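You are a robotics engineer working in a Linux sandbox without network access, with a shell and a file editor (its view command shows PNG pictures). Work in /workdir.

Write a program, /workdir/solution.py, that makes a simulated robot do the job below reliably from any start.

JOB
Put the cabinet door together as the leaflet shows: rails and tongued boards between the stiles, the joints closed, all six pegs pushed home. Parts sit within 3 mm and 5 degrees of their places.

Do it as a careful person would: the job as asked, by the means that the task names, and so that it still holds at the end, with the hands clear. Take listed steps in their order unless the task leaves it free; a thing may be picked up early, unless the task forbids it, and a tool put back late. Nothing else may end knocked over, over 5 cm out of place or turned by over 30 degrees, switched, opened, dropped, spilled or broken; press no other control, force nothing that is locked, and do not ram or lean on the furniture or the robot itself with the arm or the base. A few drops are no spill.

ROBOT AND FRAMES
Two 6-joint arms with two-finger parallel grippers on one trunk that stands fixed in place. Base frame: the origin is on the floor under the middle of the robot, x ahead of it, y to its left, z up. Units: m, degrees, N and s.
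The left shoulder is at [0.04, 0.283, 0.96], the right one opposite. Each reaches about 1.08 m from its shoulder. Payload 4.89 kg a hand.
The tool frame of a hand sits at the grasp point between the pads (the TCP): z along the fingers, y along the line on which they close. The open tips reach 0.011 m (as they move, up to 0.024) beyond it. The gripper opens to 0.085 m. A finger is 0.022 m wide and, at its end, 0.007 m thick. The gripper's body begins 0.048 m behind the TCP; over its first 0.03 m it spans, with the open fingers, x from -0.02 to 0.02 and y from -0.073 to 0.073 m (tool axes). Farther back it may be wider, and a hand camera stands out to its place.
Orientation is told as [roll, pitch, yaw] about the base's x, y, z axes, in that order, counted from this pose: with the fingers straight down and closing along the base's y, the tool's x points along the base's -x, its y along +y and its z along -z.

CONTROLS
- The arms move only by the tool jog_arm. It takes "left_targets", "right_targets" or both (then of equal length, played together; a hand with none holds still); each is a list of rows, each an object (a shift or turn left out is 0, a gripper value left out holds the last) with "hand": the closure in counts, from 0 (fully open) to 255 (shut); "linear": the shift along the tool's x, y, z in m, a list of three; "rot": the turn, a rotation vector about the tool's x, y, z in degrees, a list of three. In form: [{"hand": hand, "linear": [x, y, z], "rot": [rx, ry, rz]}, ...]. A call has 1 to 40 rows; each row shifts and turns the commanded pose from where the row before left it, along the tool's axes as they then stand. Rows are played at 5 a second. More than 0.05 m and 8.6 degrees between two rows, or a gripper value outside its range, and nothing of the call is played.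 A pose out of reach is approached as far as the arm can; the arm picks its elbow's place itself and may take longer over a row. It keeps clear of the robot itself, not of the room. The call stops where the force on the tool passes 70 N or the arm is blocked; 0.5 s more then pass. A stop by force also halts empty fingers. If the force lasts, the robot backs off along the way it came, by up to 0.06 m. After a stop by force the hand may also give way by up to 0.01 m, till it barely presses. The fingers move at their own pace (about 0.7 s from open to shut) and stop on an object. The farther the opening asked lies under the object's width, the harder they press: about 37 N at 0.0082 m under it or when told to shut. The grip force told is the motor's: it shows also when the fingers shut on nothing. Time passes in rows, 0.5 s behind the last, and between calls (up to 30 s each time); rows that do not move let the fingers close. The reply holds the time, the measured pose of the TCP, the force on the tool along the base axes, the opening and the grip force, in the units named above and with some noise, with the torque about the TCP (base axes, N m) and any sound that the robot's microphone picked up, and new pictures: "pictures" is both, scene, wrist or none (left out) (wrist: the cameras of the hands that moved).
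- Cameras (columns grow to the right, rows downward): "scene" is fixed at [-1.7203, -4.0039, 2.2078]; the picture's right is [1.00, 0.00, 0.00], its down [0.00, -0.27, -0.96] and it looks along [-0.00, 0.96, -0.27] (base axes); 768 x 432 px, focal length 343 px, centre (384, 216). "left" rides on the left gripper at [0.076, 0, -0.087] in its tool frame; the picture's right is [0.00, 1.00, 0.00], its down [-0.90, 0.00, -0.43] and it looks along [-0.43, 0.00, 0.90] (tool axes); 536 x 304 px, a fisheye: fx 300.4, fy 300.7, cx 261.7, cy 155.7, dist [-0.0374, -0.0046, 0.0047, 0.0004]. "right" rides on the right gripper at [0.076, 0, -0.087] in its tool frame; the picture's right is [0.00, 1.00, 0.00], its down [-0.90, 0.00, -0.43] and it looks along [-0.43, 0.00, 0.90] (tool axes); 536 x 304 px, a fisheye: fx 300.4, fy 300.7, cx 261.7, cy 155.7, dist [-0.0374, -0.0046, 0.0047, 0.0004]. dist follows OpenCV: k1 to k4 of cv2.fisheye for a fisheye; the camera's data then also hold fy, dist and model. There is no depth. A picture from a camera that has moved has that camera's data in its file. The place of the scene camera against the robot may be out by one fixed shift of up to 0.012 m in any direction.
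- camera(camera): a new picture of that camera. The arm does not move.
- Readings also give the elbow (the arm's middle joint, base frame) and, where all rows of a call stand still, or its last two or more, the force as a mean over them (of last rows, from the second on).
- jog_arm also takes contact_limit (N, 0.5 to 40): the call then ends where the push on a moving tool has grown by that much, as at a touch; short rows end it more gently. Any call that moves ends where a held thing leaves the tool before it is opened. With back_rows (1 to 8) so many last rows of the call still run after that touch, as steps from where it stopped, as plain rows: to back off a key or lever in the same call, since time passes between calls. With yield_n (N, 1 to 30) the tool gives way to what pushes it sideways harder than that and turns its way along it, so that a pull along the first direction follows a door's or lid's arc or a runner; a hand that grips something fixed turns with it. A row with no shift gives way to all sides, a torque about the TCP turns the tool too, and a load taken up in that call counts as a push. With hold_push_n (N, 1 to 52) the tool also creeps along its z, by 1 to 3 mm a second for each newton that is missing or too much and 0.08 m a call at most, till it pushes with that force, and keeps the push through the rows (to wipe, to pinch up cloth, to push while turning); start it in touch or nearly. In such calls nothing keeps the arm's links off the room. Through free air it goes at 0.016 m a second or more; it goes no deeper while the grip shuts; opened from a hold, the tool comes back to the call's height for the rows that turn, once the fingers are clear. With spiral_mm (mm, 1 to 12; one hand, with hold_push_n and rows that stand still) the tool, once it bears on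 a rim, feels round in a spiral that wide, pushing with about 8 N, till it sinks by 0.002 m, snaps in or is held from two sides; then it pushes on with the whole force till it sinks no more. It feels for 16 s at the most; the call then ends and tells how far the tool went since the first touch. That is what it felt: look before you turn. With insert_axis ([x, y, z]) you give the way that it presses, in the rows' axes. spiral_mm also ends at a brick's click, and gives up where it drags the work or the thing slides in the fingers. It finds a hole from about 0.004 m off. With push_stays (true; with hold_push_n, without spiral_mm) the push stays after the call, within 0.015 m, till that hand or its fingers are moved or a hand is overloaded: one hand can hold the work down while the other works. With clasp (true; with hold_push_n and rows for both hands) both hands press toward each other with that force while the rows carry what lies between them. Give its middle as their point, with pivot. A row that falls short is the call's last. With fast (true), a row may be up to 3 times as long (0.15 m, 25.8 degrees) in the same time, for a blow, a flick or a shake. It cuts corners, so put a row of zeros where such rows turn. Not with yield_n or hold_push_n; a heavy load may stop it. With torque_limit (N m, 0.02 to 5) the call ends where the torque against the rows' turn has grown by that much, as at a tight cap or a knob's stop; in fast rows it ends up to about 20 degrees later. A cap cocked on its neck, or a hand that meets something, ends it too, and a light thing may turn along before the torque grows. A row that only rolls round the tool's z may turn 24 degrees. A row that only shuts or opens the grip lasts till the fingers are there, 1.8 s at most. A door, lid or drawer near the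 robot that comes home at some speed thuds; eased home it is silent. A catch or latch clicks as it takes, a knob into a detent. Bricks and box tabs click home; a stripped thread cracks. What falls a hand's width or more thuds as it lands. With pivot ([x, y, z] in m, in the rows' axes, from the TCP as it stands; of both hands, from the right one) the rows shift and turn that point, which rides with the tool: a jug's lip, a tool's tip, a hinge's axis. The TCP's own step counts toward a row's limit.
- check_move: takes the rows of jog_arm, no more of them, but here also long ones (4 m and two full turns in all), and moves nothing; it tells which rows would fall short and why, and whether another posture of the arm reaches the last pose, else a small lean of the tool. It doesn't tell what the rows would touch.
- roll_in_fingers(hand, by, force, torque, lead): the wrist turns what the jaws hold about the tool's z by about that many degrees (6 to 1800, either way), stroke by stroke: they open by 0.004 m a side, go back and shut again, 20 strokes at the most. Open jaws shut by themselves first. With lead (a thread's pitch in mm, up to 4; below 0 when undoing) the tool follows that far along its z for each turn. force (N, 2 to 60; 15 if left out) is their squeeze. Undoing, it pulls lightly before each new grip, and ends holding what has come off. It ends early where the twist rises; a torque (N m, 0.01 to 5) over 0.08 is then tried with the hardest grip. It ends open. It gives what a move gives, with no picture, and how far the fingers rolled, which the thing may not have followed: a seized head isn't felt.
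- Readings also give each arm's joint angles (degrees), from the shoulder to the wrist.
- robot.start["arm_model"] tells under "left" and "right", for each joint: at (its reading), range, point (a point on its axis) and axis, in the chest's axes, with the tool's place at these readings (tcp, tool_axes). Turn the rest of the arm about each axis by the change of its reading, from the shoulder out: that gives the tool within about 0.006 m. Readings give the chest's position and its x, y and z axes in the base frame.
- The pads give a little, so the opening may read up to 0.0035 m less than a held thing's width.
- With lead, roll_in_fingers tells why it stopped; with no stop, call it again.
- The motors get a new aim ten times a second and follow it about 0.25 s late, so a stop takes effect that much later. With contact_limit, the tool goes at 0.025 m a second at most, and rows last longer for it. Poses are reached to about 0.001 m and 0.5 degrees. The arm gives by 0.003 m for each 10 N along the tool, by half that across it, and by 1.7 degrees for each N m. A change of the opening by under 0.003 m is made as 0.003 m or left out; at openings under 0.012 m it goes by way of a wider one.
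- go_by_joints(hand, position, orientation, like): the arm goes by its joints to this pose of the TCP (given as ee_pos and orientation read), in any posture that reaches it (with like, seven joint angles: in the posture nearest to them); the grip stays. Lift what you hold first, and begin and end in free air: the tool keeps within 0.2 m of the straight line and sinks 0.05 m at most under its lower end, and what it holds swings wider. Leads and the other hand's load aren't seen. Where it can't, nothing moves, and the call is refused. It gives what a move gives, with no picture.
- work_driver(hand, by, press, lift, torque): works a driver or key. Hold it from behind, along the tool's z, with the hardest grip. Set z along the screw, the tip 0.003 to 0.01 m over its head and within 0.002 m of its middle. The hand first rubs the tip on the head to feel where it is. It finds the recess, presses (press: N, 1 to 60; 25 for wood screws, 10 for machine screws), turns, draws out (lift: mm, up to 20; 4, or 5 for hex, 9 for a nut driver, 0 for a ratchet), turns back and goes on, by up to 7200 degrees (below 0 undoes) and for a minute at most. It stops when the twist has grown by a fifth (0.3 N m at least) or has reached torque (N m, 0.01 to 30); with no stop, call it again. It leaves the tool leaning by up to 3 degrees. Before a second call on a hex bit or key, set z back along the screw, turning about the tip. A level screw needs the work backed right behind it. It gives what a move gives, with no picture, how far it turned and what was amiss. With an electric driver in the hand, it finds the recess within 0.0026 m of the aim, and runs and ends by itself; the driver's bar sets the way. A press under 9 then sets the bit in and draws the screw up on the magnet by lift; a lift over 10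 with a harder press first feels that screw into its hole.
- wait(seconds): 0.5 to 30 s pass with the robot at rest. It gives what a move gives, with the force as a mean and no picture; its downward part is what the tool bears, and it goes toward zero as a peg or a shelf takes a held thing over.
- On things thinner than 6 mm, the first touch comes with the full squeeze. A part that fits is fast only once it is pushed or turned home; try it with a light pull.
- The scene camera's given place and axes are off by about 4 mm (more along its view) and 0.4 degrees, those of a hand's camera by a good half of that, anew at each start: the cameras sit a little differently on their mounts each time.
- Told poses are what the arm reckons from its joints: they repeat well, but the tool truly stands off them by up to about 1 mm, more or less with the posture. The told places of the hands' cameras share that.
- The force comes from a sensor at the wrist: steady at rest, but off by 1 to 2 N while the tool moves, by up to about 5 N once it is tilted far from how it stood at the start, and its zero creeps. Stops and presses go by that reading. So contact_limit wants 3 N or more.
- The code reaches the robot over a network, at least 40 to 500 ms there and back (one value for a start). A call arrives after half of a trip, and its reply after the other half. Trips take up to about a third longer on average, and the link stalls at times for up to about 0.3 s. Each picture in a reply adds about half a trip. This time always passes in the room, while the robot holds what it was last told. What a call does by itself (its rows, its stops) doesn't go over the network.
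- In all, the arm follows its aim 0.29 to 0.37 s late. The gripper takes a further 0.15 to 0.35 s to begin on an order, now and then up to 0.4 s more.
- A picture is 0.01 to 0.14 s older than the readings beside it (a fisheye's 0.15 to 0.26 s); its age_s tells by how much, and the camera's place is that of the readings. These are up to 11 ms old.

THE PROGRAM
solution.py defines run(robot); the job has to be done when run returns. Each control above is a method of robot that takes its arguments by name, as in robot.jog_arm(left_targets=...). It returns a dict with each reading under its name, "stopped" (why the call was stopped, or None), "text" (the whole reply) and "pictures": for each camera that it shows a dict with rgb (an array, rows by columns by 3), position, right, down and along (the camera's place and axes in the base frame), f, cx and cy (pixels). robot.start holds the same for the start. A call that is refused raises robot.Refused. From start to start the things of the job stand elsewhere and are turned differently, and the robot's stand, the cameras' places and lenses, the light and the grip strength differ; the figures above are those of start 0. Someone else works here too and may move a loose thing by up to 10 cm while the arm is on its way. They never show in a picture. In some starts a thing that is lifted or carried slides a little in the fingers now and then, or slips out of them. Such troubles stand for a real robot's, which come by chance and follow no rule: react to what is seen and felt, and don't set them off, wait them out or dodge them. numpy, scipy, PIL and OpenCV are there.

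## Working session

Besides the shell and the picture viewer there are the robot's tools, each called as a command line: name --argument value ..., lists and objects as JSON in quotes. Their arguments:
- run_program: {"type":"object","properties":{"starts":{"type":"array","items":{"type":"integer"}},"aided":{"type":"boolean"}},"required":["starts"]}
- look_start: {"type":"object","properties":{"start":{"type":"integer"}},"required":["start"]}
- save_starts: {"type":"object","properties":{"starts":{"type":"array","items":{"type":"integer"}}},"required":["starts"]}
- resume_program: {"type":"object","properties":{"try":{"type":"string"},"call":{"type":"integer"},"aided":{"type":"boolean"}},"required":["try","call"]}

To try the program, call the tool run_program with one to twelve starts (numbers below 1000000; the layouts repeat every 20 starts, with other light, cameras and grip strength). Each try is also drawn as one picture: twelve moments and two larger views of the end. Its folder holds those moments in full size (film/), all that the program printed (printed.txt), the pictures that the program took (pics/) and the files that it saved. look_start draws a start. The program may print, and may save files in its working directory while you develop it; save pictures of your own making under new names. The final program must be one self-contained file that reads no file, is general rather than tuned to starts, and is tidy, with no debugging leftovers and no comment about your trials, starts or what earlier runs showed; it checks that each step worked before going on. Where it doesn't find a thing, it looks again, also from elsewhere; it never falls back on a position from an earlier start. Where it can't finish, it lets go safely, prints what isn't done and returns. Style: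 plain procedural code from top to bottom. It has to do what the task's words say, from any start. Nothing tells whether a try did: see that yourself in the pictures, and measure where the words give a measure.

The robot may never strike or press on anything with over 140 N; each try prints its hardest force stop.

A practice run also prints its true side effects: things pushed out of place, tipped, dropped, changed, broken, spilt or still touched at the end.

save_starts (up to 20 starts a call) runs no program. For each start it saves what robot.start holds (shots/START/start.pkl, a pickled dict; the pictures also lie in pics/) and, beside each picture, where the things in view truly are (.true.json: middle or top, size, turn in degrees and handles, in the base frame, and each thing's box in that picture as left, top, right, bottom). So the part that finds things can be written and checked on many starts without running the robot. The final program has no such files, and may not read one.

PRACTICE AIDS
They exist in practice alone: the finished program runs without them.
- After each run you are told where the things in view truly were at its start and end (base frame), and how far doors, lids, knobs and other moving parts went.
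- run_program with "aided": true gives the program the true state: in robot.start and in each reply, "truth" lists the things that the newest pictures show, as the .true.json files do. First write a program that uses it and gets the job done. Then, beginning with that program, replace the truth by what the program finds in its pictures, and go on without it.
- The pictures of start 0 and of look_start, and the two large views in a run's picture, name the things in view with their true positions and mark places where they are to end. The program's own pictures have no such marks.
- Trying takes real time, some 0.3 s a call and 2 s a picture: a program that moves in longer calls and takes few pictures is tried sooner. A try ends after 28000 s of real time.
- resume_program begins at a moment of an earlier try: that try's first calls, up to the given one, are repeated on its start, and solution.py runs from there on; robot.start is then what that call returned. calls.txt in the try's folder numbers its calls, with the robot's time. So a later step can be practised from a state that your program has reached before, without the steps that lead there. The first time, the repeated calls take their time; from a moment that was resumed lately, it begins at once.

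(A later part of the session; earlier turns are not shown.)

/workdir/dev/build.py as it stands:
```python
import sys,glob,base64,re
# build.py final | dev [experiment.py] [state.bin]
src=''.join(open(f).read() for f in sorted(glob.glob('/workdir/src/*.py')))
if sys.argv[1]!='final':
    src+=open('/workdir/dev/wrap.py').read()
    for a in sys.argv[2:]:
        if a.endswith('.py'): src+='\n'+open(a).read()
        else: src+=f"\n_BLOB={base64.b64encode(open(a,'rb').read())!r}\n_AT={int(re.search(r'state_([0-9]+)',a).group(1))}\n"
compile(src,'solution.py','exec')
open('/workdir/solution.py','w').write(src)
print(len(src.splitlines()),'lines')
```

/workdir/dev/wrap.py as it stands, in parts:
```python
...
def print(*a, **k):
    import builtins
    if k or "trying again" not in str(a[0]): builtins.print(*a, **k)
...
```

run_program --starts '[240,241,242,243,244,245,246,255,258,259]'

```text
start 240: the program ran to its end; ended at 1320 s after 631 calls; force stops 0; side effects: none; picture: runs/078_start240/film.png
truly, at the start (base frame, m): plain door stile middle [0.88, -0.103, 0.751], turned 120.0 degrees; knobbed door stile middle [0.683, -0.067, 0.764], turned -87.0 degrees; door rail middle [0.935, 0.172, 0.751], turned -89.0 degrees; door rail middle [0.847, 0.244, 0.751], turned -92.0 degrees; door rail middle [0.83, 0.314, 0.751], turned -92.0 degrees; tongued board middle [0.742, -0.325, 0.749], turned -89.0 degrees; tongued board middle [0.753, -0.444, 0.749], turned -91.0 degrees; tongued board middle [0.912, -0.329, 0.749], turned -94.0 degrees; tongued board middle [0.938, -0.42, 0.749], turned -88.0 degrees; door peg middle [0.671, 0.358, 0.768], turned -87.0 degrees; door peg middle [0.673, 0.32, 0.768], turned -87.0 degrees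; door peg middle [0.674, 0.282, 0.768], turned -87.0 degrees; door peg middle [0.676, 0.244, 0.768], turned -87.0 degrees; door peg middle [0.678, 0.207, 0.768], turned -87.0 degrees; door peg middle [0.68, 0.169, 0.768], turned -87.0 degrees; peg block middle [0.675, 0.263, 0.75], turned -87.0 degrees
truly, at the end (base frame, m): plain door stile middle [0.652, -0.051, 0.751], turned 88.0 degrees; knobbed door stile middle [0.816, -0.055, 0.764], turned 89.0 degrees; door rail middle [0.734, -0.053, 0.751], turned -91.0 degrees; door rail middle [0.738, 0.095, 0.751], turned -92.0 degrees; door rail middle [0.73, -0.201, 0.751], turned -92.0 degrees; tongued board middle [0.731, -0.152, 0.749], turned -91.0 degrees; tongued board middle [0.735, -0.005, 0.749], turned -91.0 degrees; tongued board middle [0.732, -0.101, 0.749], turned -92.0 degrees; tongued board middle [0.736, 0.047, 0.749], turned -92.0 degrees; door peg middle [0.806, -0.203, 0.761], turned -121.0 degrees; door peg middle [0.81, -0.055, 0.761], turned -111.0 degrees; door peg middle [0.654, -0.199, 0.761], turned -119.0 degrees; door peg middle [0.658, -0.051, 0.761], turned -107.0 degrees; door peg middle [0.662, 0.097, 0.761], turned -90.0 degrees; peg block middle [0.675, 0.264, 0.75], turned -87.0 degrees
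The door is together, and all six pegs are home.

start 241: the program ran to its end; ended at 1297 s after 586 calls; force stops 0; side effects: none; picture: runs/078_start241/film.png
truly, at the start (base frame, m): plain door stile middle [0.877, -0.043, 0.751], turned 119.0 degrees; knobbed door stile middle [0.685, -0.029, 0.764], turned -83.0 degrees; door rail middle [0.878, 0.207, 0.751], turned -103.0 degrees; door rail middle [0.929, 0.312, 0.751], turned -91.0 degrees; door rail middle [0.93, 0.392, 0.751], turned -83.0 degrees; tongued board middle [0.709, -0.27, 0.749], turned -91.0 degrees; tongued board middle [0.747, -0.396, 0.749], turned -69.0 degrees; tongued board middle [0.895, -0.263, 0.749], turned -96.0 degrees; tongued board middle [0.957, -0.389, 0.749], turned -61.0 degrees; door peg middle [0.701, 0.434, 0.768], turned -93.0 degrees; door peg middle [0.699, 0.396, 0.768], turned -93.0 degrees; door peg middle [0.697, 0.358, 0.768], turned -93.0 degrees; door peg middle [0.695, 0.32, 0.768], turned -93.0 degrees; door peg middle [0.693, 0.282, 0.768], turned -93.0 degrees; door peg middle [0.691, 0.244, 0.768], turned -93.0 degrees; peg block middle [0.696, 0.339, 0.75], turned -93.0 degrees
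truly, at the end (base frame, m): plain door stile middle [0.652, -0.025, 0.751], turned 91.0 degrees; knobbed door stile middle [0.816, -0.022, 0.764], turned 91.0 degrees; door rail middle [0.732, 0.124, 0.751], turned -89.0 degrees; door rail middle [0.734, -0.024, 0.751], turned -89.0 degrees; door rail middle [0.737, -0.172, 0.751], turned -89.0 degrees; tongued board middle [0.735, -0.072, 0.749], turned -89.0 degrees; tongued board middle [0.732, 0.075, 0.749], turned -89.0 degrees; tongued board middle [0.736, -0.124, 0.749], turned -89.0 degrees; tongued board middle [0.733, 0.024, 0.749], turned -89.0 degrees; door peg middle [0.813, -0.171, 0.761], turned -134.0 degrees; door peg middle [0.811, -0.022, 0.761], turned -122.0 degrees; door peg middle [0.808, 0.125, 0.761], turned -109.0 degrees; door peg middle [0.661, -0.173, 0.761], turned -128.0 degrees; door peg middle [0.658, -0.025, 0.761], turned -117.0 degrees; door peg middle [0.656, 0.123, 0.761], turned -104.0 degrees; peg block middle [0.696, 0.341, 0.75], turned -93.0 degrees
the fingers landed on something; trying again
The door is together, and all six pegs are home.

start 242: the program ran to its end; ended at 1294 s after 605 calls; force stops 0; side effects: none; picture: runs/078_start242/film.png
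truly, at the start (base frame, m): plain door stile middle [0.873, -0.094, 0.751], turned -108.0 degrees; knobbed door stile middle [0.704, -0.134, 0.764], turned -92.0 degrees; door rail middle [0.868, 0.127, 0.751], turned -91.0 degrees; door rail middle [0.944, 0.201, 0.751], turned -91.0 degrees; door rail middle [0.838, 0.318, 0.751], turned 55.0 degrees; tongued board middle [0.741, -0.358, 0.749], turned -91.0 degrees; tongued board middle [0.728, -0.44, 0.749], turned -101.0 degrees; tongued board middle [0.923, -0.324, 0.749], turned -93.0 degrees; tongued board middle [0.978, -0.467, 0.749], turned -126.0 degrees; door peg middle [0.691, 0.291, 0.768], turned -84.0 degrees; door peg middle [0.695, 0.254, 0.768], turned -84.0 degrees; door peg middle [0.699, 0.216, 0.768], turned -84.0 degrees; door peg middle [0.703, 0.178, 0.768], turned -84.0 degrees; door peg middle [0.707, 0.14, 0.768], turned -84.0 degrees; door peg middle [0.71, 0.102, 0.768], turned -84.0 degrees; peg block middle [0.701, 0.197, 0.75], turned -84.0 degrees
truly, at the end (base frame, m): plain door stile middle [0.649, -0.121, 0.751], turned 90.0 degrees; knobbed door stile middle [0.813, -0.122, 0.764], turned 90.0 degrees; door rail middle [0.732, 0.027, 0.751], turned -90.0 degrees; door rail middle [0.731, -0.121, 0.751], turned -90.0 degrees; door rail middle [0.73, -0.269, 0.751], turned -90.0 degrees; tongued board middle [0.731, -0.221, 0.749], turned -90.0 degrees; tongued board middle [0.732, -0.021, 0.749], turned -90.0 degrees; tongued board middle [0.731, -0.169, 0.749], turned 90.0 degrees; tongued board middle [0.731, -0.073, 0.749], turned -90.0 degrees; door peg middle [0.807, -0.27, 0.761], turned -121.0 degrees; door peg middle [0.807, -0.122, 0.761], turned -105.0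 degrees; door peg middle [0.809, 0.026, 0.761], turned -94.0 degrees; door peg middle [0.654, -0.269, 0.761], turned -111.0 degrees; door peg middle [0.655, -0.121, 0.761], turned -99.0 degrees; door peg middle [0.657, 0.027, 0.761], turned -86.0 degrees; peg block middle [0.701, 0.197, 0.75], turned -84.0 degrees
The door is together, and all six pegs are home.

start 243: the program ran to its end; ended at 1410 s after 704 calls; force stops 0; side effects: none; picture: runs/078_start243/film.png
truly, at the start (base frame, m): plain door stile middle [0.884, -0.019, 0.751], turned 42.0 degrees; knobbed door stile middle [0.664, -0.067, 0.764], turned -87.0 degrees; door rail middle [0.863, 0.166, 0.751], turned -90.0 degrees; door rail middle [0.888, 0.244, 0.751], turned -83.0 degrees; door rail middle [0.876, 0.374, 0.751], turned -60.0 degrees; tongued board middle [0.749, -0.341, 0.749], turned -87.0 degrees; tongued board middle [0.762, -0.459, 0.749], turned -101.0 degrees; tongued board middle [0.911, -0.268, 0.749], turned -97.0 degrees; tongued board middle [0.964, -0.459, 0.749], turned -85.0 degrees; door peg middle [0.724, 0.354, 0.768], turned -105.0 degrees; door peg middle [0.714, 0.317, 0.768], turned -105.0 degrees; door peg middle [0.704, 0.28, 0.768], turned -105.0 degrees; door peg middle [0.695, 0.243, 0.768], turned -105.0 degrees; door peg middle [0.685, 0.207, 0.768], turned -105.0 degrees; door peg middle [0.676, 0.17, 0.768], turned -105.0 degrees; peg block middle [0.7, 0.262, 0.75], turned -105.0 degrees
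truly, at the end (base frame, m): plain door stile middle [0.651, -0.061, 0.751], turned 90.0 degrees; knobbed door stile middle [0.815, -0.061, 0.764], turned 90.0 degrees; door rail middle [0.732, 0.087, 0.751], turned -90.0 degrees; door rail middle [0.733, -0.061, 0.751], turned -90.0 degrees; door rail middle [0.733, -0.209, 0.751], turned -90.0 degrees; tongued board middle [0.733, -0.109, 0.749], turned -90.0 degrees; tongued board middle [0.732, 0.039, 0.749], turned -90.0 degrees; tongued board middle [0.733, -0.161, 0.749], turned 90.0 degrees; tongued board middle [0.732, -0.013, 0.749], turned -90.0 degrees; door peg middle [0.809, -0.209, 0.761], turned -140.0 degrees; door peg middle [0.809, -0.061, 0.761], turned -131.0 degrees; door peg middle [0.657, -0.209, 0.761], turned -107.0 degrees; door peg middle [0.657, -0.061, 0.761], turned -120.0 degrees; door peg middle [0.656, 0.087, 0.761], turned -103.0 degrees; peg block middle [0.699, 0.26, 0.75], turned -105.0 degrees
the fingers landed on something; trying again
the peg slipped out of the fingers; trying again
The door is together, and all six pegs are home.

start 244: the program ran to its end; ended at 1373 s after 676 calls; force stops 0; side effects: none; picture: runs/078_start244/film.png
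truly, at the start (base frame, m): plain door stile middle [0.924, -0.115, 0.751], turned -128.0 degrees; knobbed door stile middle [0.727, -0.063, 0.764], turned -84.0 degrees; door rail middle [0.892, 0.138, 0.751], turned 118.0 degrees; door rail middle [0.913, 0.25, 0.751], turned -93.0 degrees; door rail middle [0.904, 0.354, 0.751], turned -74.0 degrees; tongued board middle [0.721, -0.343, 0.749], turned -88.0 degrees; tongued board middle [0.727, -0.421, 0.749], turned -82.0 degrees; tongued board middle [0.891, -0.311, 0.749], turned -91.0 degrees; tongued board middle [0.952, -0.431, 0.749], turned -100.0 degrees; door peg middle [0.683, 0.385, 0.768], turned -85.0 degrees; door peg middle [0.687, 0.347, 0.768], turned -85.0 degrees; door peg middle [0.69, 0.309, 0.768], turned -85.0 degrees; door peg middle [0.694, 0.271, 0.768], turned -85.0 degrees; door peg middle [0.697, 0.233, 0.768], turned -85.0 degrees; door peg middle [0.7, 0.196, 0.768], turned -85.0 degrees; peg block middle [0.692, 0.29, 0.75], turned -85.0 degrees
truly, at the end (base frame, m): plain door stile middle [0.653, -0.028, 0.751], turned 88.0 degrees; knobbed door stile middle [0.817, -0.035, 0.764], turned 88.0 degrees; door rail middle [0.74, 0.116, 0.751], turned 88.0 degrees; door rail middle [0.735, -0.032, 0.751], turned -92.0 degrees; door rail middle [0.73, -0.179, 0.751], turned -92.0 degrees; tongued board middle [0.733, -0.08, 0.749], turned -92.0 degrees; tongued board middle [0.738, 0.068, 0.749], turned -93.0 degrees; tongued board middle [0.731, -0.131, 0.749], turned -92.0 degrees; tongued board middle [0.736, 0.016, 0.749], turned -92.0 degrees; door peg middle [0.805, -0.182, 0.761], turned -120.0 degrees; door peg middle [0.811, -0.034, 0.761], turned -109.0 degrees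; door peg middle [0.654, -0.177, 0.761], turned -117.0 degrees; door peg middle [0.659, -0.029, 0.761], turned -106.0 degrees; door peg middle [0.664, 0.119, 0.761], turned -92.0 degrees; peg block middle [0.692, 0.29, 0.75], turned -85.0 degrees
The door is together, and all six pegs are home.

start 245: the program ran to its end; ended at 1471 s after 688 calls; force stops 0; side effects: none; picture: runs/078_start245/film.png
truly, at the start (base frame, m): plain door stile middle [0.919, -0.062, 0.751], turned -94.0 degrees; knobbed door stile middle [0.782, -0.102, 0.764], turned 99.0 degrees; door rail middle [0.848, 0.163, 0.751], turned -94.0 degrees; door rail middle [0.829, 0.243, 0.751], turned -93.0 degrees; door rail middle [0.975, 0.38, 0.751], turned -83.0 degrees; tongued board middle [0.724, -0.332, 0.749], turned -81.0 degrees; tongued board middle [0.735, -0.457, 0.749], turned -77.0 degrees; tongued board middle [1.018, -0.308, 0.749], turned -107.0 degrees; tongued board middle [0.971, -0.446, 0.749], turned -91.0 degrees; door peg middle [0.666, 0.364, 0.768], turned -85.0 degrees; door peg middle [0.669, 0.326, 0.768], turned -85.0 degrees; door peg middle [0.673, 0.288, 0.768], turned -85.0 degrees; door peg middle [0.676, 0.251, 0.768], turned -85.0 degrees; door peg middle [0.68, 0.213, 0.768], turned -85.0 degrees; door peg middle [0.683, 0.175, 0.768], turned -85.0 degrees; peg block middle [0.674, 0.27, 0.75], turned -85.0 degrees
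truly, at the end (base frame, m): plain door stile middle [0.652, -0.061, 0.751], turned 89.0 degrees; knobbed door stile middle [0.816, -0.063, 0.764], turned 89.0 degrees; door rail middle [0.736, 0.086, 0.751], turned -91.0 degrees; door rail middle [0.734, -0.062, 0.751], turned -91.0 degrees; door rail middle [0.732, -0.21, 0.751], turned -91.0 degrees; tongued board middle [0.733, -0.161, 0.749], turned -91.0 degrees; tongued board middle [0.735, 0.038, 0.749], turned -91.0 degrees; tongued board middle [0.733, -0.11, 0.749], turned -91.0 degrees; tongued board middle [0.734, -0.013, 0.749], turned -91.0 degrees; door peg middle [0.808, -0.211, 0.761], turned -120.0 degrees; door peg middle [0.81, -0.063, 0.761], turned -108.0 degrees; door peg middle [0.656, -0.209, 0.761], turned -117.0 degrees; door peg middle [0.658, -0.061, 0.761], turned -105.0 degrees; door peg middle [0.66, 0.087, 0.761], turned -89.0 degrees; peg block middle [0.674, 0.27, 0.75], turned -85.0 degrees
The door is together, and all six pegs are home.

start 246: the program ran to its end; ended at 1352 s after 643 calls; force stops 0; side effects: none; picture: runs/078_start246/film.png
truly, at the start (base frame, m): plain door stile middle [0.91, -0.038, 0.751], turned 116.0 degrees; knobbed door stile middle [0.678, -0.052, 0.764], turned -90.0 degrees; door rail middle [0.909, 0.182, 0.751], turned -87.0 degrees; door rail middle [0.899, 0.29, 0.751], turned -87.0 degrees; door rail middle [0.971, 0.416, 0.751], turned -56.0 degrees; tongued board middle [0.735, -0.28, 0.749], turned -82.0 degrees; tongued board middle [0.748, -0.397, 0.749], turned -63.0 degrees; tongued board middle [0.899, -0.27, 0.749], turned -75.0 degrees; tongued board middle [0.945, -0.395, 0.749], turned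 -86.0 degrees; door peg middle [0.666, 0.372, 0.768], turned -78.0 degrees; door peg middle [0.674, 0.335, 0.768], turned -78.0 degrees; door peg middle [0.681, 0.298, 0.768], turned -78.0 degrees; door peg middle [0.689, 0.261, 0.768], turned -78.0 degrees; door peg middle [0.697, 0.224, 0.768], turned -78.0 degrees; door peg middle [0.705, 0.186, 0.768], turned -78.0 degrees; peg block middle [0.685, 0.279, 0.75], turned -78.0 degrees
truly, at the end (base frame, m): plain door stile middle [0.651, -0.051, 0.751], turned 89.0 degrees; knobbed door stile middle [0.815, -0.052, 0.764], turned 89.0 degrees; door rail middle [0.735, 0.096, 0.751], turned -91.0 degrees; door rail middle [0.733, -0.052, 0.751], turned -91.0 degrees; door rail middle [0.732, -0.2, 0.751], turned -91.0 degrees; tongued board middle [0.732, -0.1, 0.749], turned -91.0 degrees; tongued board middle [0.734, 0.049, 0.749], turned -91.0 degrees; tongued board middle [0.732, -0.151, 0.749], turned -91.0 degrees; tongued board middle [0.733, -0.003, 0.749], turned -90.0 degrees; door peg middle [0.808, -0.2, 0.761], turned -113.0 degrees; door peg middle [0.809, -0.053, 0.761], turned -102.0 degrees; door peg middle [0.655, -0.199, 0.761], turned -110.0 degrees; door peg middle [0.657, -0.051, 0.761], turned -98.0 degrees; door peg middle [0.659, 0.097, 0.761], turned -86.0 degrees; peg block middle [0.685, 0.279, 0.75], turned -78.0 degrees
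The door is together, and all six pegs are home.

start 255: the program ran to its end; ended at 1214 s after 611 calls; force stops 1, the hardest at 70 N; side effects: none; picture: runs/078_start255/film.png
truly, at the start (base frame, m): plain door stile middle [0.941, -0.137, 0.751], turned -88.0 degrees; knobbed door stile middle [0.713, -0.114, 0.764], turned -90.0 degrees; door rail middle [0.91, 0.11, 0.751], turned -101.0 degrees; door rail middle [0.941, 0.207, 0.751], turned -89.0 degrees; door rail middle [0.96, 0.308, 0.751], turned -103.0 degrees; tongued board middle [0.78, -0.368, 0.749], turned -95.0 degrees; tongued board middle [0.773, -0.464, 0.749], turned -88.0 degrees; tongued board middle [0.936, -0.364, 0.749], turned -96.0 degrees; tongued board middle [1.016, -0.465, 0.749], turned 104.0 degrees; door peg middle [0.738, 0.289, 0.768], turned -83.0 degrees; door peg middle [0.743, 0.252, 0.768], turned -83.0 degrees; door peg middle [0.747, 0.214, 0.768], turned -83.0 degrees; door peg middle [0.752, 0.176, 0.768], turned -83.0 degrees; door peg middle [0.756, 0.139, 0.768], turned -83.0 degrees; door peg middle [0.761, 0.101, 0.768], turned -83.0 degrees; peg block middle [0.749, 0.195, 0.75], turned -83.0 degrees
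truly, at the end (base frame, m): plain door stile middle [0.7, -0.122, 0.751], turned 89.0 degrees; knobbed door stile middle [0.864, -0.124, 0.764], turned 89.0 degrees; door rail middle [0.784, 0.025, 0.751], turned -91.0 degrees; door rail middle [0.782, -0.123, 0.751], turned -91.0 degrees; door rail middle [0.779, -0.271, 0.751], turned -91.0 degrees; tongued board middle [0.781, -0.171, 0.749], turned -91.0 degrees; tongued board middle [0.783, -0.023, 0.749], turned -91.0 degrees; tongued board middle [0.78, -0.223, 0.749], turned -91.0 degrees; tongued board middle [0.782, -0.075, 0.749], turned 89.0 degrees; door peg middle [0.855, -0.272, 0.761], turned -119.0 degrees; door peg middle [0.858, -0.124, 0.761], turned -107.0 degrees; door peg middle [0.86, 0.023, 0.761], turned -92.0 degrees; door peg middle [0.704, -0.27, 0.761], turned -111.0 degrees; door peg middle [0.706, -0.122, 0.761], turned -101.0 degrees; door peg middle [0.708, 0.027, 0.761], turned -86.0 degrees; peg block middle [0.749, 0.195, 0.75], turned -83.0 degrees
the rail is not in the fingers as it should be; trying again
The door is together, and all six pegs are home.

start 258: the program ran to its end; ended at 1316 s after 629 calls; force stops 0; side effects: none; picture: runs/078_start258/film.png
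truly, at the start (base frame, m): plain door stile middle [0.729, 0.521, 0.751], turned -32.0 degrees; knobbed door stile middle [0.648, 0.359, 0.764], turned 114.0 degrees; door rail middle [0.559, 0.658, 0.751], turned -44.0 degrees; door rail middle [0.501, 0.711, 0.751], turned -52.0 degrees; door rail middle [0.478, 0.829, 0.751], turned -47.0 degrees; tongued board middle [0.839, 0.215, 0.749], turned -43.0 degrees; tongued board middle [0.884, 0.142, 0.749], turned -34.0 degrees; tongued board middle [0.98, 0.387, 0.749], turned -39.0 degrees; tongued board middle [1.086, 0.35, 0.749], turned -23.0 degrees; door peg middle [0.337, 0.675, 0.768], turned -60.0 degrees; door peg middle [0.356, 0.642, 0.768], turned -60.0 degrees; door peg middle [0.375, 0.609, 0.768], turned -60.0 degrees; door peg middle [0.394, 0.576, 0.768], turned -60.0 degrees; door peg middle [0.414, 0.543, 0.768], turned -60.0 degrees; door peg middle [0.433, 0.511, 0.768], turned -60.0 degrees; peg block middle [0.385, 0.593, 0.75], turned -60.0 degrees
truly, at the end (base frame, m): plain door stile middle [0.604, 0.319, 0.751], turned 134.0 degrees; knobbed door stile middle [0.723, 0.432, 0.764], turned 134.0 degrees; door rail middle [0.562, 0.483, 0.751], turned -46.0 degrees; door rail middle [0.664, 0.376, 0.751], turned -46.0 degrees; door rail middle [0.766, 0.269, 0.751], turned -46.0 degrees; tongued board middle [0.733, 0.303, 0.749], turned -46.0 degrees; tongued board middle [0.594, 0.448, 0.749], turned -47.0 degrees; tongued board middle [0.697, 0.34, 0.749], turned -46.0 degrees; tongued board middle [0.63, 0.41, 0.749], turned -46.0 degrees; door peg middle [0.821, 0.321, 0.761], turned -109.0 degrees; door peg middle [0.719, 0.428, 0.761], turned -97.0 degrees; door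 peg middle [0.711, 0.216, 0.761], turned -101.0 degrees; door peg middle [0.609, 0.323, 0.761], turned -89.0 degrees; door peg middle [0.507, 0.43, 0.761], turned -76.0 degrees; peg block middle [0.385, 0.593, 0.75], turned -60.0 degrees
the board is not where it was; trying again
The door is together, and all six pegs are home.

start 259: the program ran to its end; ended at 1288 s after 609 calls; force stops 0; side effects: none; picture: runs/078_start259/film.png
truly, at the start (base frame, m): plain door stile middle [0.932, -0.054, 0.751], turned -80.0 degrees; knobbed door stile middle [0.749, -0.037, 0.764], turned -98.0 degrees; door rail middle [0.9, 0.211, 0.751], turned -102.0 degrees; door rail middle [0.859, 0.297, 0.751], turned -95.0 degrees; door rail middle [0.913, 0.411, 0.751], turned -62.0 degrees; tongued board middle [0.708, -0.283, 0.749], turned -89.0 degrees; tongued board middle [0.738, -0.377, 0.749], turned -99.0 degrees; tongued board middle [0.957, -0.281, 0.749], turned -85.0 degrees; tongued board middle [0.937, -0.365, 0.749], turned -94.0 degrees; door peg middle [0.726, 0.44, 0.768], turned -90.0 degrees; door peg middle [0.726, 0.402, 0.768], turned -90.0 degrees; door peg middle [0.726, 0.364, 0.768], turned -90.0 degrees; door peg middle [0.725, 0.326, 0.768], turned -90.0 degrees; door peg middle [0.725, 0.288, 0.768], turned -90.0 degrees; door peg middle [0.725, 0.25, 0.768], turned -90.0 degrees; peg block middle [0.725, 0.345, 0.75], turned -90.0 degrees
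truly, at the end (base frame, m): plain door stile middle [0.652, -0.007, 0.751], turned 89.0 degrees; knobbed door stile middle [0.816, -0.009, 0.764], turned 90.0 degrees; door rail middle [0.735, 0.14, 0.751], turned -91.0 degrees; door rail middle [0.734, -0.008, 0.751], turned -91.0 degrees; door rail middle [0.732, -0.156, 0.751], turned -91.0 degrees; tongued board middle [0.732, -0.108, 0.749], turned -91.0 degrees; tongued board middle [0.734, 0.092, 0.749], turned -91.0 degrees; tongued board middle [0.733, -0.056, 0.749], turned -91.0 degrees; tongued board middle [0.734, 0.04, 0.749], turned -91.0 degrees; door peg middle [0.809, -0.157, 0.761], turned -153.0 degrees; door peg middle [0.81, -0.009, 0.761], turned -119.0 degrees; door peg middle [0.811, 0.139, 0.761], turned -105.0 degrees; door peg middle [0.656, -0.155, 0.761], turned -126.0 degrees; door peg middle [0.658, -0.007, 0.761], turned -115.0 degrees; door peg middle [0.659, 0.141, 0.761], turned -101.0 degrees; peg block middle [0.725, 0.346, 0.75], turned -90.0 degrees
the rail slipped out of the fingers; trying again
the rail slipped out of the fingers; trying again
The door is together, and all six pegs are home.
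```

```bash
cd /workdir && cat dev/e13.py; for s in 240 243 244 245 246 258; do echo $s $(tail -1 runs/078_start$s/calls.txt); done; cmp solution.py /tmp/final_078.py && echo same
```

```text
def _main(robot):
    begin(robot)
    st = [t for t in _things(robot.start) if "stile" in t["name"]]
    c = np.mean([t["centre"] for t in st], 0); c[2] = S.bench
    S.ahead = np.radians([t["yaw"] for t in st if "plain" in t["name"]][0] - 90)
    S.off_bench = np.zeros(MAP_SHAPE, np.uint8)
    v = views_of(c, 0.36)
    for t in _TRUTH:
        if t["name"] == "door peg": print("peg", t["centre"], t.get("tilt"))
240 631 1320.2 s jog_arm
243 704 1410.4 s jog_arm
244 676 1373.2 s jog_arm
245 688 1470.5 s jog_arm
246 643 1351.7 s jog_arm
258 629 1316.0 s jog_arm
same
```

View /workdir/runs/078_start243/film.png

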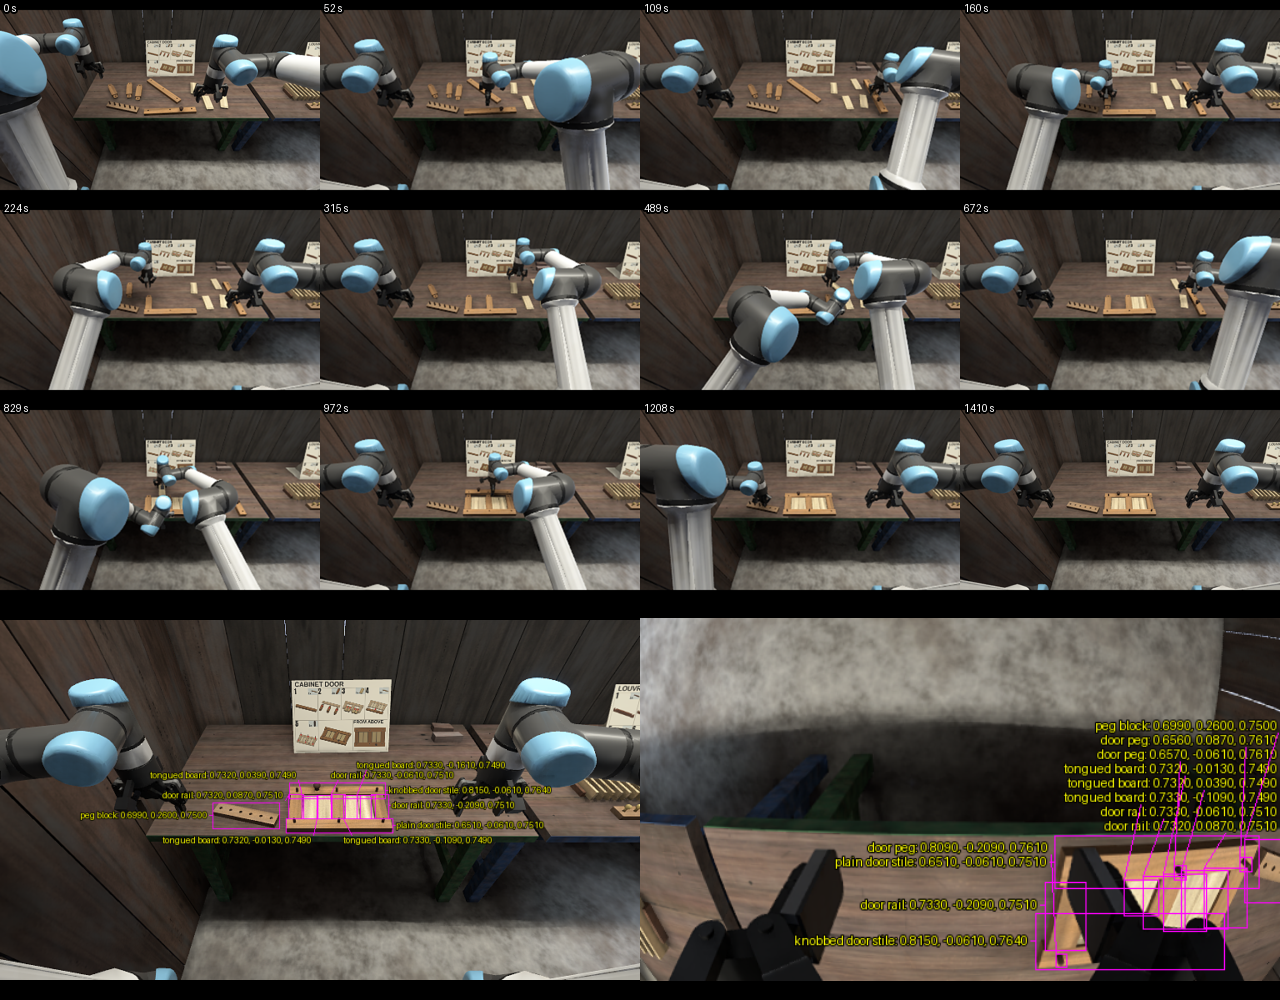

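```bash
cd /workdir && python3 dev/build.py dev dev/e13.py
```

```text
2270 lines
```

resume_program --try "078_start240" --call 631 --aided true

```text
start 240: the program ran to its end; ended at 1324 s after 2 calls; force stops 0; side effects: none; picture: runs/079_start240/film.png
truly, at the start (base frame, m): plain door stile middle [0.88, -0.103, 0.751], turned 120.0 degrees; knobbed door stile middle [0.683, -0.067, 0.764], turned -87.0 degrees; door rail middle [0.935, 0.172, 0.751], turned -89.0 degrees; door rail middle [0.847, 0.244, 0.751], turned -92.0 degrees; door rail middle [0.83, 0.314, 0.751], turned -92.0 degrees; tongued board middle [0.742, -0.325, 0.749], turned -89.0 degrees; tongued board middle [0.753, -0.444, 0.749], turned -91.0 degrees; tongued board middle [0.912, -0.329, 0.749], turned -94.0 degrees; tongued board middle [0.938, -0.42, 0.749], turned -88.0 degrees; door peg middle [0.671, 0.358, 0.768], turned -87.0 degrees; door peg middle [0.673, 0.32, 0.768], turned -87.0 degrees; door peg middle [0.674, 0.282, 0.768], turned -87.0 degrees; door peg middle [0.676, 0.244, 0.768], turned -87.0 degrees; door peg middle [0.678, 0.207, 0.768], turned -87.0 degrees; door peg middle [0.68, 0.169, 0.768], turned -87.0 degrees; peg block middle [0.675, 0.263, 0.75], turned -87.0 degrees
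truly, at the end (base frame, m): plain door stile middle [0.652, -0.051, 0.751], turned 88.0 degrees; knobbed door stile middle [0.816, -0.055, 0.764], turned 89.0 degrees; door rail middle [0.734, -0.053, 0.751], turned -91.0 degrees; door rail middle [0.738, 0.095, 0.751], turned -92.0 degrees; door rail middle [0.73, -0.201, 0.751], turned -92.0 degrees; tongued board middle [0.731, -0.152, 0.749], turned -91.0 degrees; tongued board middle [0.735, -0.005, 0.749], turned -91.0 degrees; tongued board middle [0.732, -0.101, 0.749], turned -92.0 degrees; tongued board middle [0.736, 0.047, 0.749], turned -92.0 degrees; door peg middle [0.806, -0.203, 0.761], turned -121.0 degrees; door peg middle [0.81, -0.055, 0.761], turned -111.0 degrees; door peg middle [0.814, 0.093, 0.761], turned -99.0 degrees; door peg middle [0.654, -0.199, 0.761], turned -119.0 degrees; door peg middle [0.658, -0.051, 0.761], turned -107.0 degrees; door peg middle [0.662, 0.097, 0.761], turned -90.0 degrees; peg block middle [0.675, 0.264, 0.75], turned -87.0 degrees
peg [0.806, -0.203, 0.761] 2
peg [0.81, -0.055, 0.761] 2
peg [0.814, 0.093, 0.761] 1
peg [0.654, -0.199, 0.761] 2
peg [0.658, -0.051, 0.761] 3
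peg [0.662, 0.097, 0.761] 1
calls 2 real 3
```

resume_program --try "078_start243" --call 704 --aided true

```text
start 243: the program ran to its end; ended at 1414 s after 2 calls; force stops 0; side effects: none; picture: runs/080_start243/film.png
truly, at the start (base frame, m): plain door stile middle [0.884, -0.019, 0.751], turned 42.0 degrees; knobbed door stile middle [0.664, -0.067, 0.764], turned -87.0 degrees; door rail middle [0.863, 0.166, 0.751], turned -90.0 degrees; door rail middle [0.888, 0.244, 0.751], turned -83.0 degrees; door rail middle [0.876, 0.374, 0.751], turned -60.0 degrees; tongued board middle [0.749, -0.341, 0.749], turned -87.0 degrees; tongued board middle [0.762, -0.459, 0.749], turned -101.0 degrees; tongued board middle [0.911, -0.268, 0.749], turned -97.0 degrees; tongued board middle [0.964, -0.459, 0.749], turned -85.0 degrees; door peg middle [0.724, 0.354, 0.768], turned -105.0 degrees; door peg middle [0.714, 0.317, 0.768], turned -105.0 degrees; door peg middle [0.704, 0.28, 0.768], turned -105.0 degrees; door peg middle [0.695, 0.243, 0.768], turned -105.0 degrees; door peg middle [0.685, 0.207, 0.768], turned -105.0 degrees; door peg middle [0.676, 0.17, 0.768], turned -105.0 degrees; peg block middle [0.7, 0.262, 0.75], turned -105.0 degrees
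truly, at the end (base frame, m): plain door stile middle [0.651, -0.061, 0.751], turned 90.0 degrees; knobbed door stile middle [0.815, -0.061, 0.764], turned 90.0 degrees; door rail middle [0.732, 0.087, 0.751], turned -90.0 degrees; door rail middle [0.733, -0.061, 0.751], turned -90.0 degrees; door rail middle [0.733, -0.209, 0.751], turned -90.0 degrees; tongued board middle [0.733, -0.109, 0.749], turned -90.0 degrees; tongued board middle [0.732, 0.039, 0.749], turned -90.0 degrees; tongued board middle [0.733, -0.161, 0.749], turned 90.0 degrees; tongued board middle [0.732, -0.013, 0.749], turned -90.0 degrees; door peg middle [0.809, -0.209, 0.761], turned -140.0 degrees; door peg middle [0.809, -0.061, 0.761], turned -131.0 degrees; door peg middle [0.808, 0.087, 0.761], turned -117.0 degrees; door peg middle [0.657, -0.209, 0.761], turned -107.0 degrees; door peg middle [0.657, -0.061, 0.761], turned -120.0 degrees; door peg middle [0.656, 0.087, 0.761], turned -103.0 degrees; peg block middle [0.699, 0.26, 0.75], turned -105.0 degrees
peg [0.809, -0.209, 0.761] 2
peg [0.809, -0.061, 0.761] 1
peg [0.808, 0.087, 0.761] 2
peg [0.657, -0.209, 0.761] 1
peg [0.657, -0.061, 0.761] 2
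peg [0.656, 0.087, 0.761] 2
calls 2 real 2
```

resume_program --try "078_start244" --call 676 --aided true

```text
start 244: the program ran to its end; ended at 1377 s after 2 calls; force stops 0; side effects: none; picture: runs/081_start244/film.png
truly, at the start (base frame, m): plain door stile middle [0.924, -0.115, 0.751], turned -128.0 degrees; knobbed door stile middle [0.727, -0.063, 0.764], turned -84.0 degrees; door rail middle [0.892, 0.138, 0.751], turned 118.0 degrees; door rail middle [0.913, 0.25, 0.751], turned -93.0 degrees; door rail middle [0.904, 0.354, 0.751], turned -74.0 degrees; tongued board middle [0.721, -0.343, 0.749], turned -88.0 degrees; tongued board middle [0.727, -0.421, 0.749], turned -82.0 degrees; tongued board middle [0.891, -0.311, 0.749], turned -91.0 degrees; tongued board middle [0.952, -0.431, 0.749], turned -100.0 degrees; door peg middle [0.683, 0.385, 0.768], turned -85.0 degrees; door peg middle [0.687, 0.347, 0.768], turned -85.0 degrees; door peg middle [0.69, 0.309, 0.768], turned -85.0 degrees; door peg middle [0.694, 0.271, 0.768], turned -85.0 degrees; door peg middle [0.697, 0.233, 0.768], turned -85.0 degrees; door peg middle [0.7, 0.196, 0.768], turned -85.0 degrees; peg block middle [0.692, 0.29, 0.75], turned -85.0 degrees
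truly, at the end (base frame, m): plain door stile middle [0.653, -0.028, 0.751], turned 88.0 degrees; knobbed door stile middle [0.817, -0.035, 0.764], turned 88.0 degrees; door rail middle [0.74, 0.116, 0.751], turned 88.0 degrees; door rail middle [0.735, -0.032, 0.751], turned -92.0 degrees; door rail middle [0.73, -0.179, 0.751], turned -92.0 degrees; tongued board middle [0.733, -0.08, 0.749], turned -92.0 degrees; tongued board middle [0.738, 0.068, 0.749], turned -93.0 degrees; tongued board middle [0.731, -0.131, 0.749], turned -92.0 degrees; tongued board middle [0.736, 0.016, 0.749], turned -92.0 degrees; door peg middle [0.805, -0.182, 0.761], turned -120.0 degrees; door peg middle [0.811, -0.034, 0.761], turned -109.0 degrees; door peg middle [0.817, 0.113, 0.761], turned -96.0 degrees; door peg middle [0.654, -0.177, 0.761], turned -117.0 degrees; door peg middle [0.659, -0.029, 0.761], turned -106.0 degrees; door peg middle [0.664, 0.119, 0.761], turned -92.0 degrees; peg block middle [0.692, 0.29, 0.75], turned -85.0 degrees
peg [0.805, -0.182, 0.761] 1
peg [0.811, -0.034, 0.761] 1
peg [0.817, 0.113, 0.761] 2
peg [0.654, -0.177, 0.761] 1
peg [0.659, -0.029, 0.761] 2
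peg [0.664, 0.119, 0.761] 2
calls 2 real 2
```

resume_program --try "078_start245" --call 688 --aided true

```text
start 245: the program ran to its end; ended at 1474 s after 2 calls; force stops 0; side effects: none; picture: runs/082_start245/film.png
truly, at the start (base frame, m): plain door stile middle [0.919, -0.062, 0.751], turned -94.0 degrees; knobbed door stile middle [0.782, -0.102, 0.764], turned 99.0 degrees; door rail middle [0.848, 0.163, 0.751], turned -94.0 degrees; door rail middle [0.829, 0.243, 0.751], turned -93.0 degrees; door rail middle [0.975, 0.38, 0.751], turned -83.0 degrees; tongued board middle [0.724, -0.332, 0.749], turned -81.0 degrees; tongued board middle [0.735, -0.457, 0.749], turned -77.0 degrees; tongued board middle [1.018, -0.308, 0.749], turned -107.0 degrees; tongued board middle [0.971, -0.446, 0.749], turned -91.0 degrees; door peg middle [0.666, 0.364, 0.768], turned -85.0 degrees; door peg middle [0.669, 0.326, 0.768], turned -85.0 degrees; door peg middle [0.673, 0.288, 0.768], turned -85.0 degrees; door peg middle [0.676, 0.251, 0.768], turned -85.0 degrees; door peg middle [0.68, 0.213, 0.768], turned -85.0 degrees; door peg middle [0.683, 0.175, 0.768], turned -85.0 degrees; peg block middle [0.674, 0.27, 0.75], turned -85.0 degrees
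truly, at the end (base frame, m): plain door stile middle [0.652, -0.061, 0.751], turned 89.0 degrees; knobbed door stile middle [0.816, -0.063, 0.764], turned 89.0 degrees; door rail middle [0.736, 0.086, 0.751], turned -91.0 degrees; door rail middle [0.734, -0.062, 0.751], turned -91.0 degrees; door rail middle [0.732, -0.21, 0.751], turned -91.0 degrees; tongued board middle [0.733, -0.161, 0.749], turned -91.0 degrees; tongued board middle [0.735, 0.038, 0.749], turned -91.0 degrees; tongued board middle [0.733, -0.11, 0.749], turned -91.0 degrees; tongued board middle [0.734, -0.013, 0.749], turned -91.0 degrees; door peg middle [0.808, -0.211, 0.761], turned -120.0 degrees; door peg middle [0.81, -0.063, 0.761], turned -108.0 degrees; door peg middle [0.812, 0.085, 0.761], turned -98.0 degrees; door peg middle [0.656, -0.209, 0.761], turned -117.0 degrees; door peg middle [0.658, -0.061, 0.761], turned -105.0 degrees; door peg middle [0.66, 0.087, 0.761], turned -89.0 degrees; peg block middle [0.674, 0.27, 0.75], turned -85.0 degrees
peg [0.808, -0.211, 0.761] 1
peg [0.81, -0.063, 0.761] 0
peg [0.812, 0.085, 0.761] 2
peg [0.656, -0.209, 0.761] 1
peg [0.658, -0.061, 0.761] 1
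peg [0.66, 0.087, 0.761] 0
calls 2 real 2
```

resume_program --try "078_start246" --call 643 --aided true

```text
start 246: the program ran to its end; ended at 1356 s after 2 calls; force stops 0; side effects: none; picture: runs/083_start246/film.png
truly, at the start (base frame, m): plain door stile middle [0.91, -0.038, 0.751], turned 116.0 degrees; knobbed door stile middle [0.678, -0.052, 0.764], turned -90.0 degrees; door rail middle [0.909, 0.182, 0.751], turned -87.0 degrees; door rail middle [0.899, 0.29, 0.751], turned -87.0 degrees; door rail middle [0.971, 0.416, 0.751], turned -56.0 degrees; tongued board middle [0.735, -0.28, 0.749], turned -82.0 degrees; tongued board middle [0.748, -0.397, 0.749], turned -63.0 degrees; tongued board middle [0.899, -0.27, 0.749], turned -75.0 degrees; tongued board middle [0.945, -0.395, 0.749], turned -86.0 degrees; door peg middle [0.666, 0.372, 0.768], turned -78.0 degrees; door peg middle [0.674, 0.335, 0.768], turned -78.0 degrees; door peg middle [0.681, 0.298, 0.768], turned -78.0 degrees; door peg middle [0.689, 0.261, 0.768], turned -78.0 degrees; door peg middle [0.697, 0.224, 0.768], turned -78.0 degrees; door peg middle [0.705, 0.186, 0.768], turned -78.0 degrees; peg block middle [0.685, 0.279, 0.75], turned -78.0 degrees
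truly, at the end (base frame, m): plain door stile middle [0.651, -0.051, 0.751], turned 89.0 degrees; knobbed door stile middle [0.815, -0.052, 0.764], turned 89.0 degrees; door rail middle [0.735, 0.096, 0.751], turned -91.0 degrees; door rail middle [0.733, -0.052, 0.751], turned -91.0 degrees; door rail middle [0.732, -0.2, 0.751], turned -91.0 degrees; tongued board middle [0.732, -0.1, 0.749], turned -91.0 degrees; tongued board middle [0.734, 0.049, 0.749], turned -91.0 degrees; tongued board middle [0.732, -0.151, 0.749], turned -91.0 degrees; tongued board middle [0.733, -0.003, 0.749], turned -90.0 degrees; door peg middle [0.808, -0.2, 0.761], turned -113.0 degrees; door peg middle [0.809, -0.053, 0.761], turned -102.0 degrees; door peg middle [0.811, 0.095, 0.761], turned -91.0 degrees; door peg middle [0.655, -0.199, 0.761], turned -110.0 degrees; door peg middle [0.657, -0.051, 0.761], turned -98.0 degrees; door peg middle [0.659, 0.097, 0.761], turned -86.0 degrees; peg block middle [0.685, 0.279, 0.75], turned -78.0 degrees
peg [0.808, -0.2, 0.761] 2
peg [0.809, -0.053, 0.761] 3
peg [0.811, 0.095, 0.761] 1
peg [0.655, -0.199, 0.761] 2
peg [0.657, -0.051, 0.761] 2
peg [0.659, 0.097, 0.761] 1
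calls 2 real 2
```

resume_program --try "078_start258" --call 629 --aided true

```text
start 258: the program ran to its end; ended at 1320 s after 2 calls; force stops 0; side effects: none; picture: runs/084_start258/film.png
truly, at the start (base frame, m): plain door stile middle [0.729, 0.521, 0.751], turned -32.0 degrees; knobbed door stile middle [0.648, 0.359, 0.764], turned 114.0 degrees; door rail middle [0.559, 0.658, 0.751], turned -44.0 degrees; door rail middle [0.501, 0.711, 0.751], turned -52.0 degrees; door rail middle [0.478, 0.829, 0.751], turned -47.0 degrees; tongued board middle [0.839, 0.215, 0.749], turned -43.0 degrees; tongued board middle [0.884, 0.142, 0.749], turned -34.0 degrees; tongued board middle [0.98, 0.387, 0.749], turned -39.0 degrees; tongued board middle [1.086, 0.35, 0.749], turned -23.0 degrees; door peg middle [0.337, 0.675, 0.768], turned -60.0 degrees; door peg middle [0.356, 0.642, 0.768], turned -60.0 degrees; door peg middle [0.375, 0.609, 0.768], turned -60.0 degrees; door peg middle [0.394, 0.576, 0.768], turned -60.0 degrees; door peg middle [0.414, 0.543, 0.768], turned -60.0 degrees; door peg middle [0.433, 0.511, 0.768], turned -60.0 degrees; peg block middle [0.385, 0.593, 0.75], turned -60.0 degrees
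truly, at the end (base frame, m): plain door stile middle [0.604, 0.319, 0.751], turned 134.0 degrees; knobbed door stile middle [0.723, 0.432, 0.764], turned 134.0 degrees; door rail middle [0.562, 0.483, 0.751], turned -46.0 degrees; door rail middle [0.664, 0.376, 0.751], turned -46.0 degrees; door rail middle [0.766, 0.269, 0.751], turned -46.0 degrees; tongued board middle [0.733, 0.303, 0.749], turned -46.0 degrees; tongued board middle [0.594, 0.448, 0.749], turned -47.0 degrees; tongued board middle [0.697, 0.34, 0.749], turned -46.0 degrees; tongued board middle [0.63, 0.41, 0.749], turned -46.0 degrees; door peg middle [0.821, 0.321, 0.761], turned -109.0 degrees; door peg middle [0.719, 0.428, 0.761], turned -97.0 degrees; door peg middle [0.617, 0.535, 0.761], turned -80.0 degrees; door peg middle [0.711, 0.216, 0.761], turned -101.0 degrees; door peg middle [0.609, 0.323, 0.761], turned -89.0 degrees; door peg middle [0.507, 0.43, 0.761], turned -76.0 degrees; peg block middle [0.385, 0.593, 0.75], turned -60.0 degrees
peg [0.821, 0.321, 0.761] 0
peg [0.719, 0.428, 0.761] 2
peg [0.617, 0.535, 0.761] 2
peg [0.711, 0.216, 0.761] 0
peg [0.609, 0.323, 0.761] 2
peg [0.507, 0.43, 0.761] 2
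calls 2 real 2
```

```bash
cd /workdir && python3 dev/build.py final && cmp solution.py runs/078_start240/solution.py && echo "final restored"
```

```text
2095 lines
final restored
```

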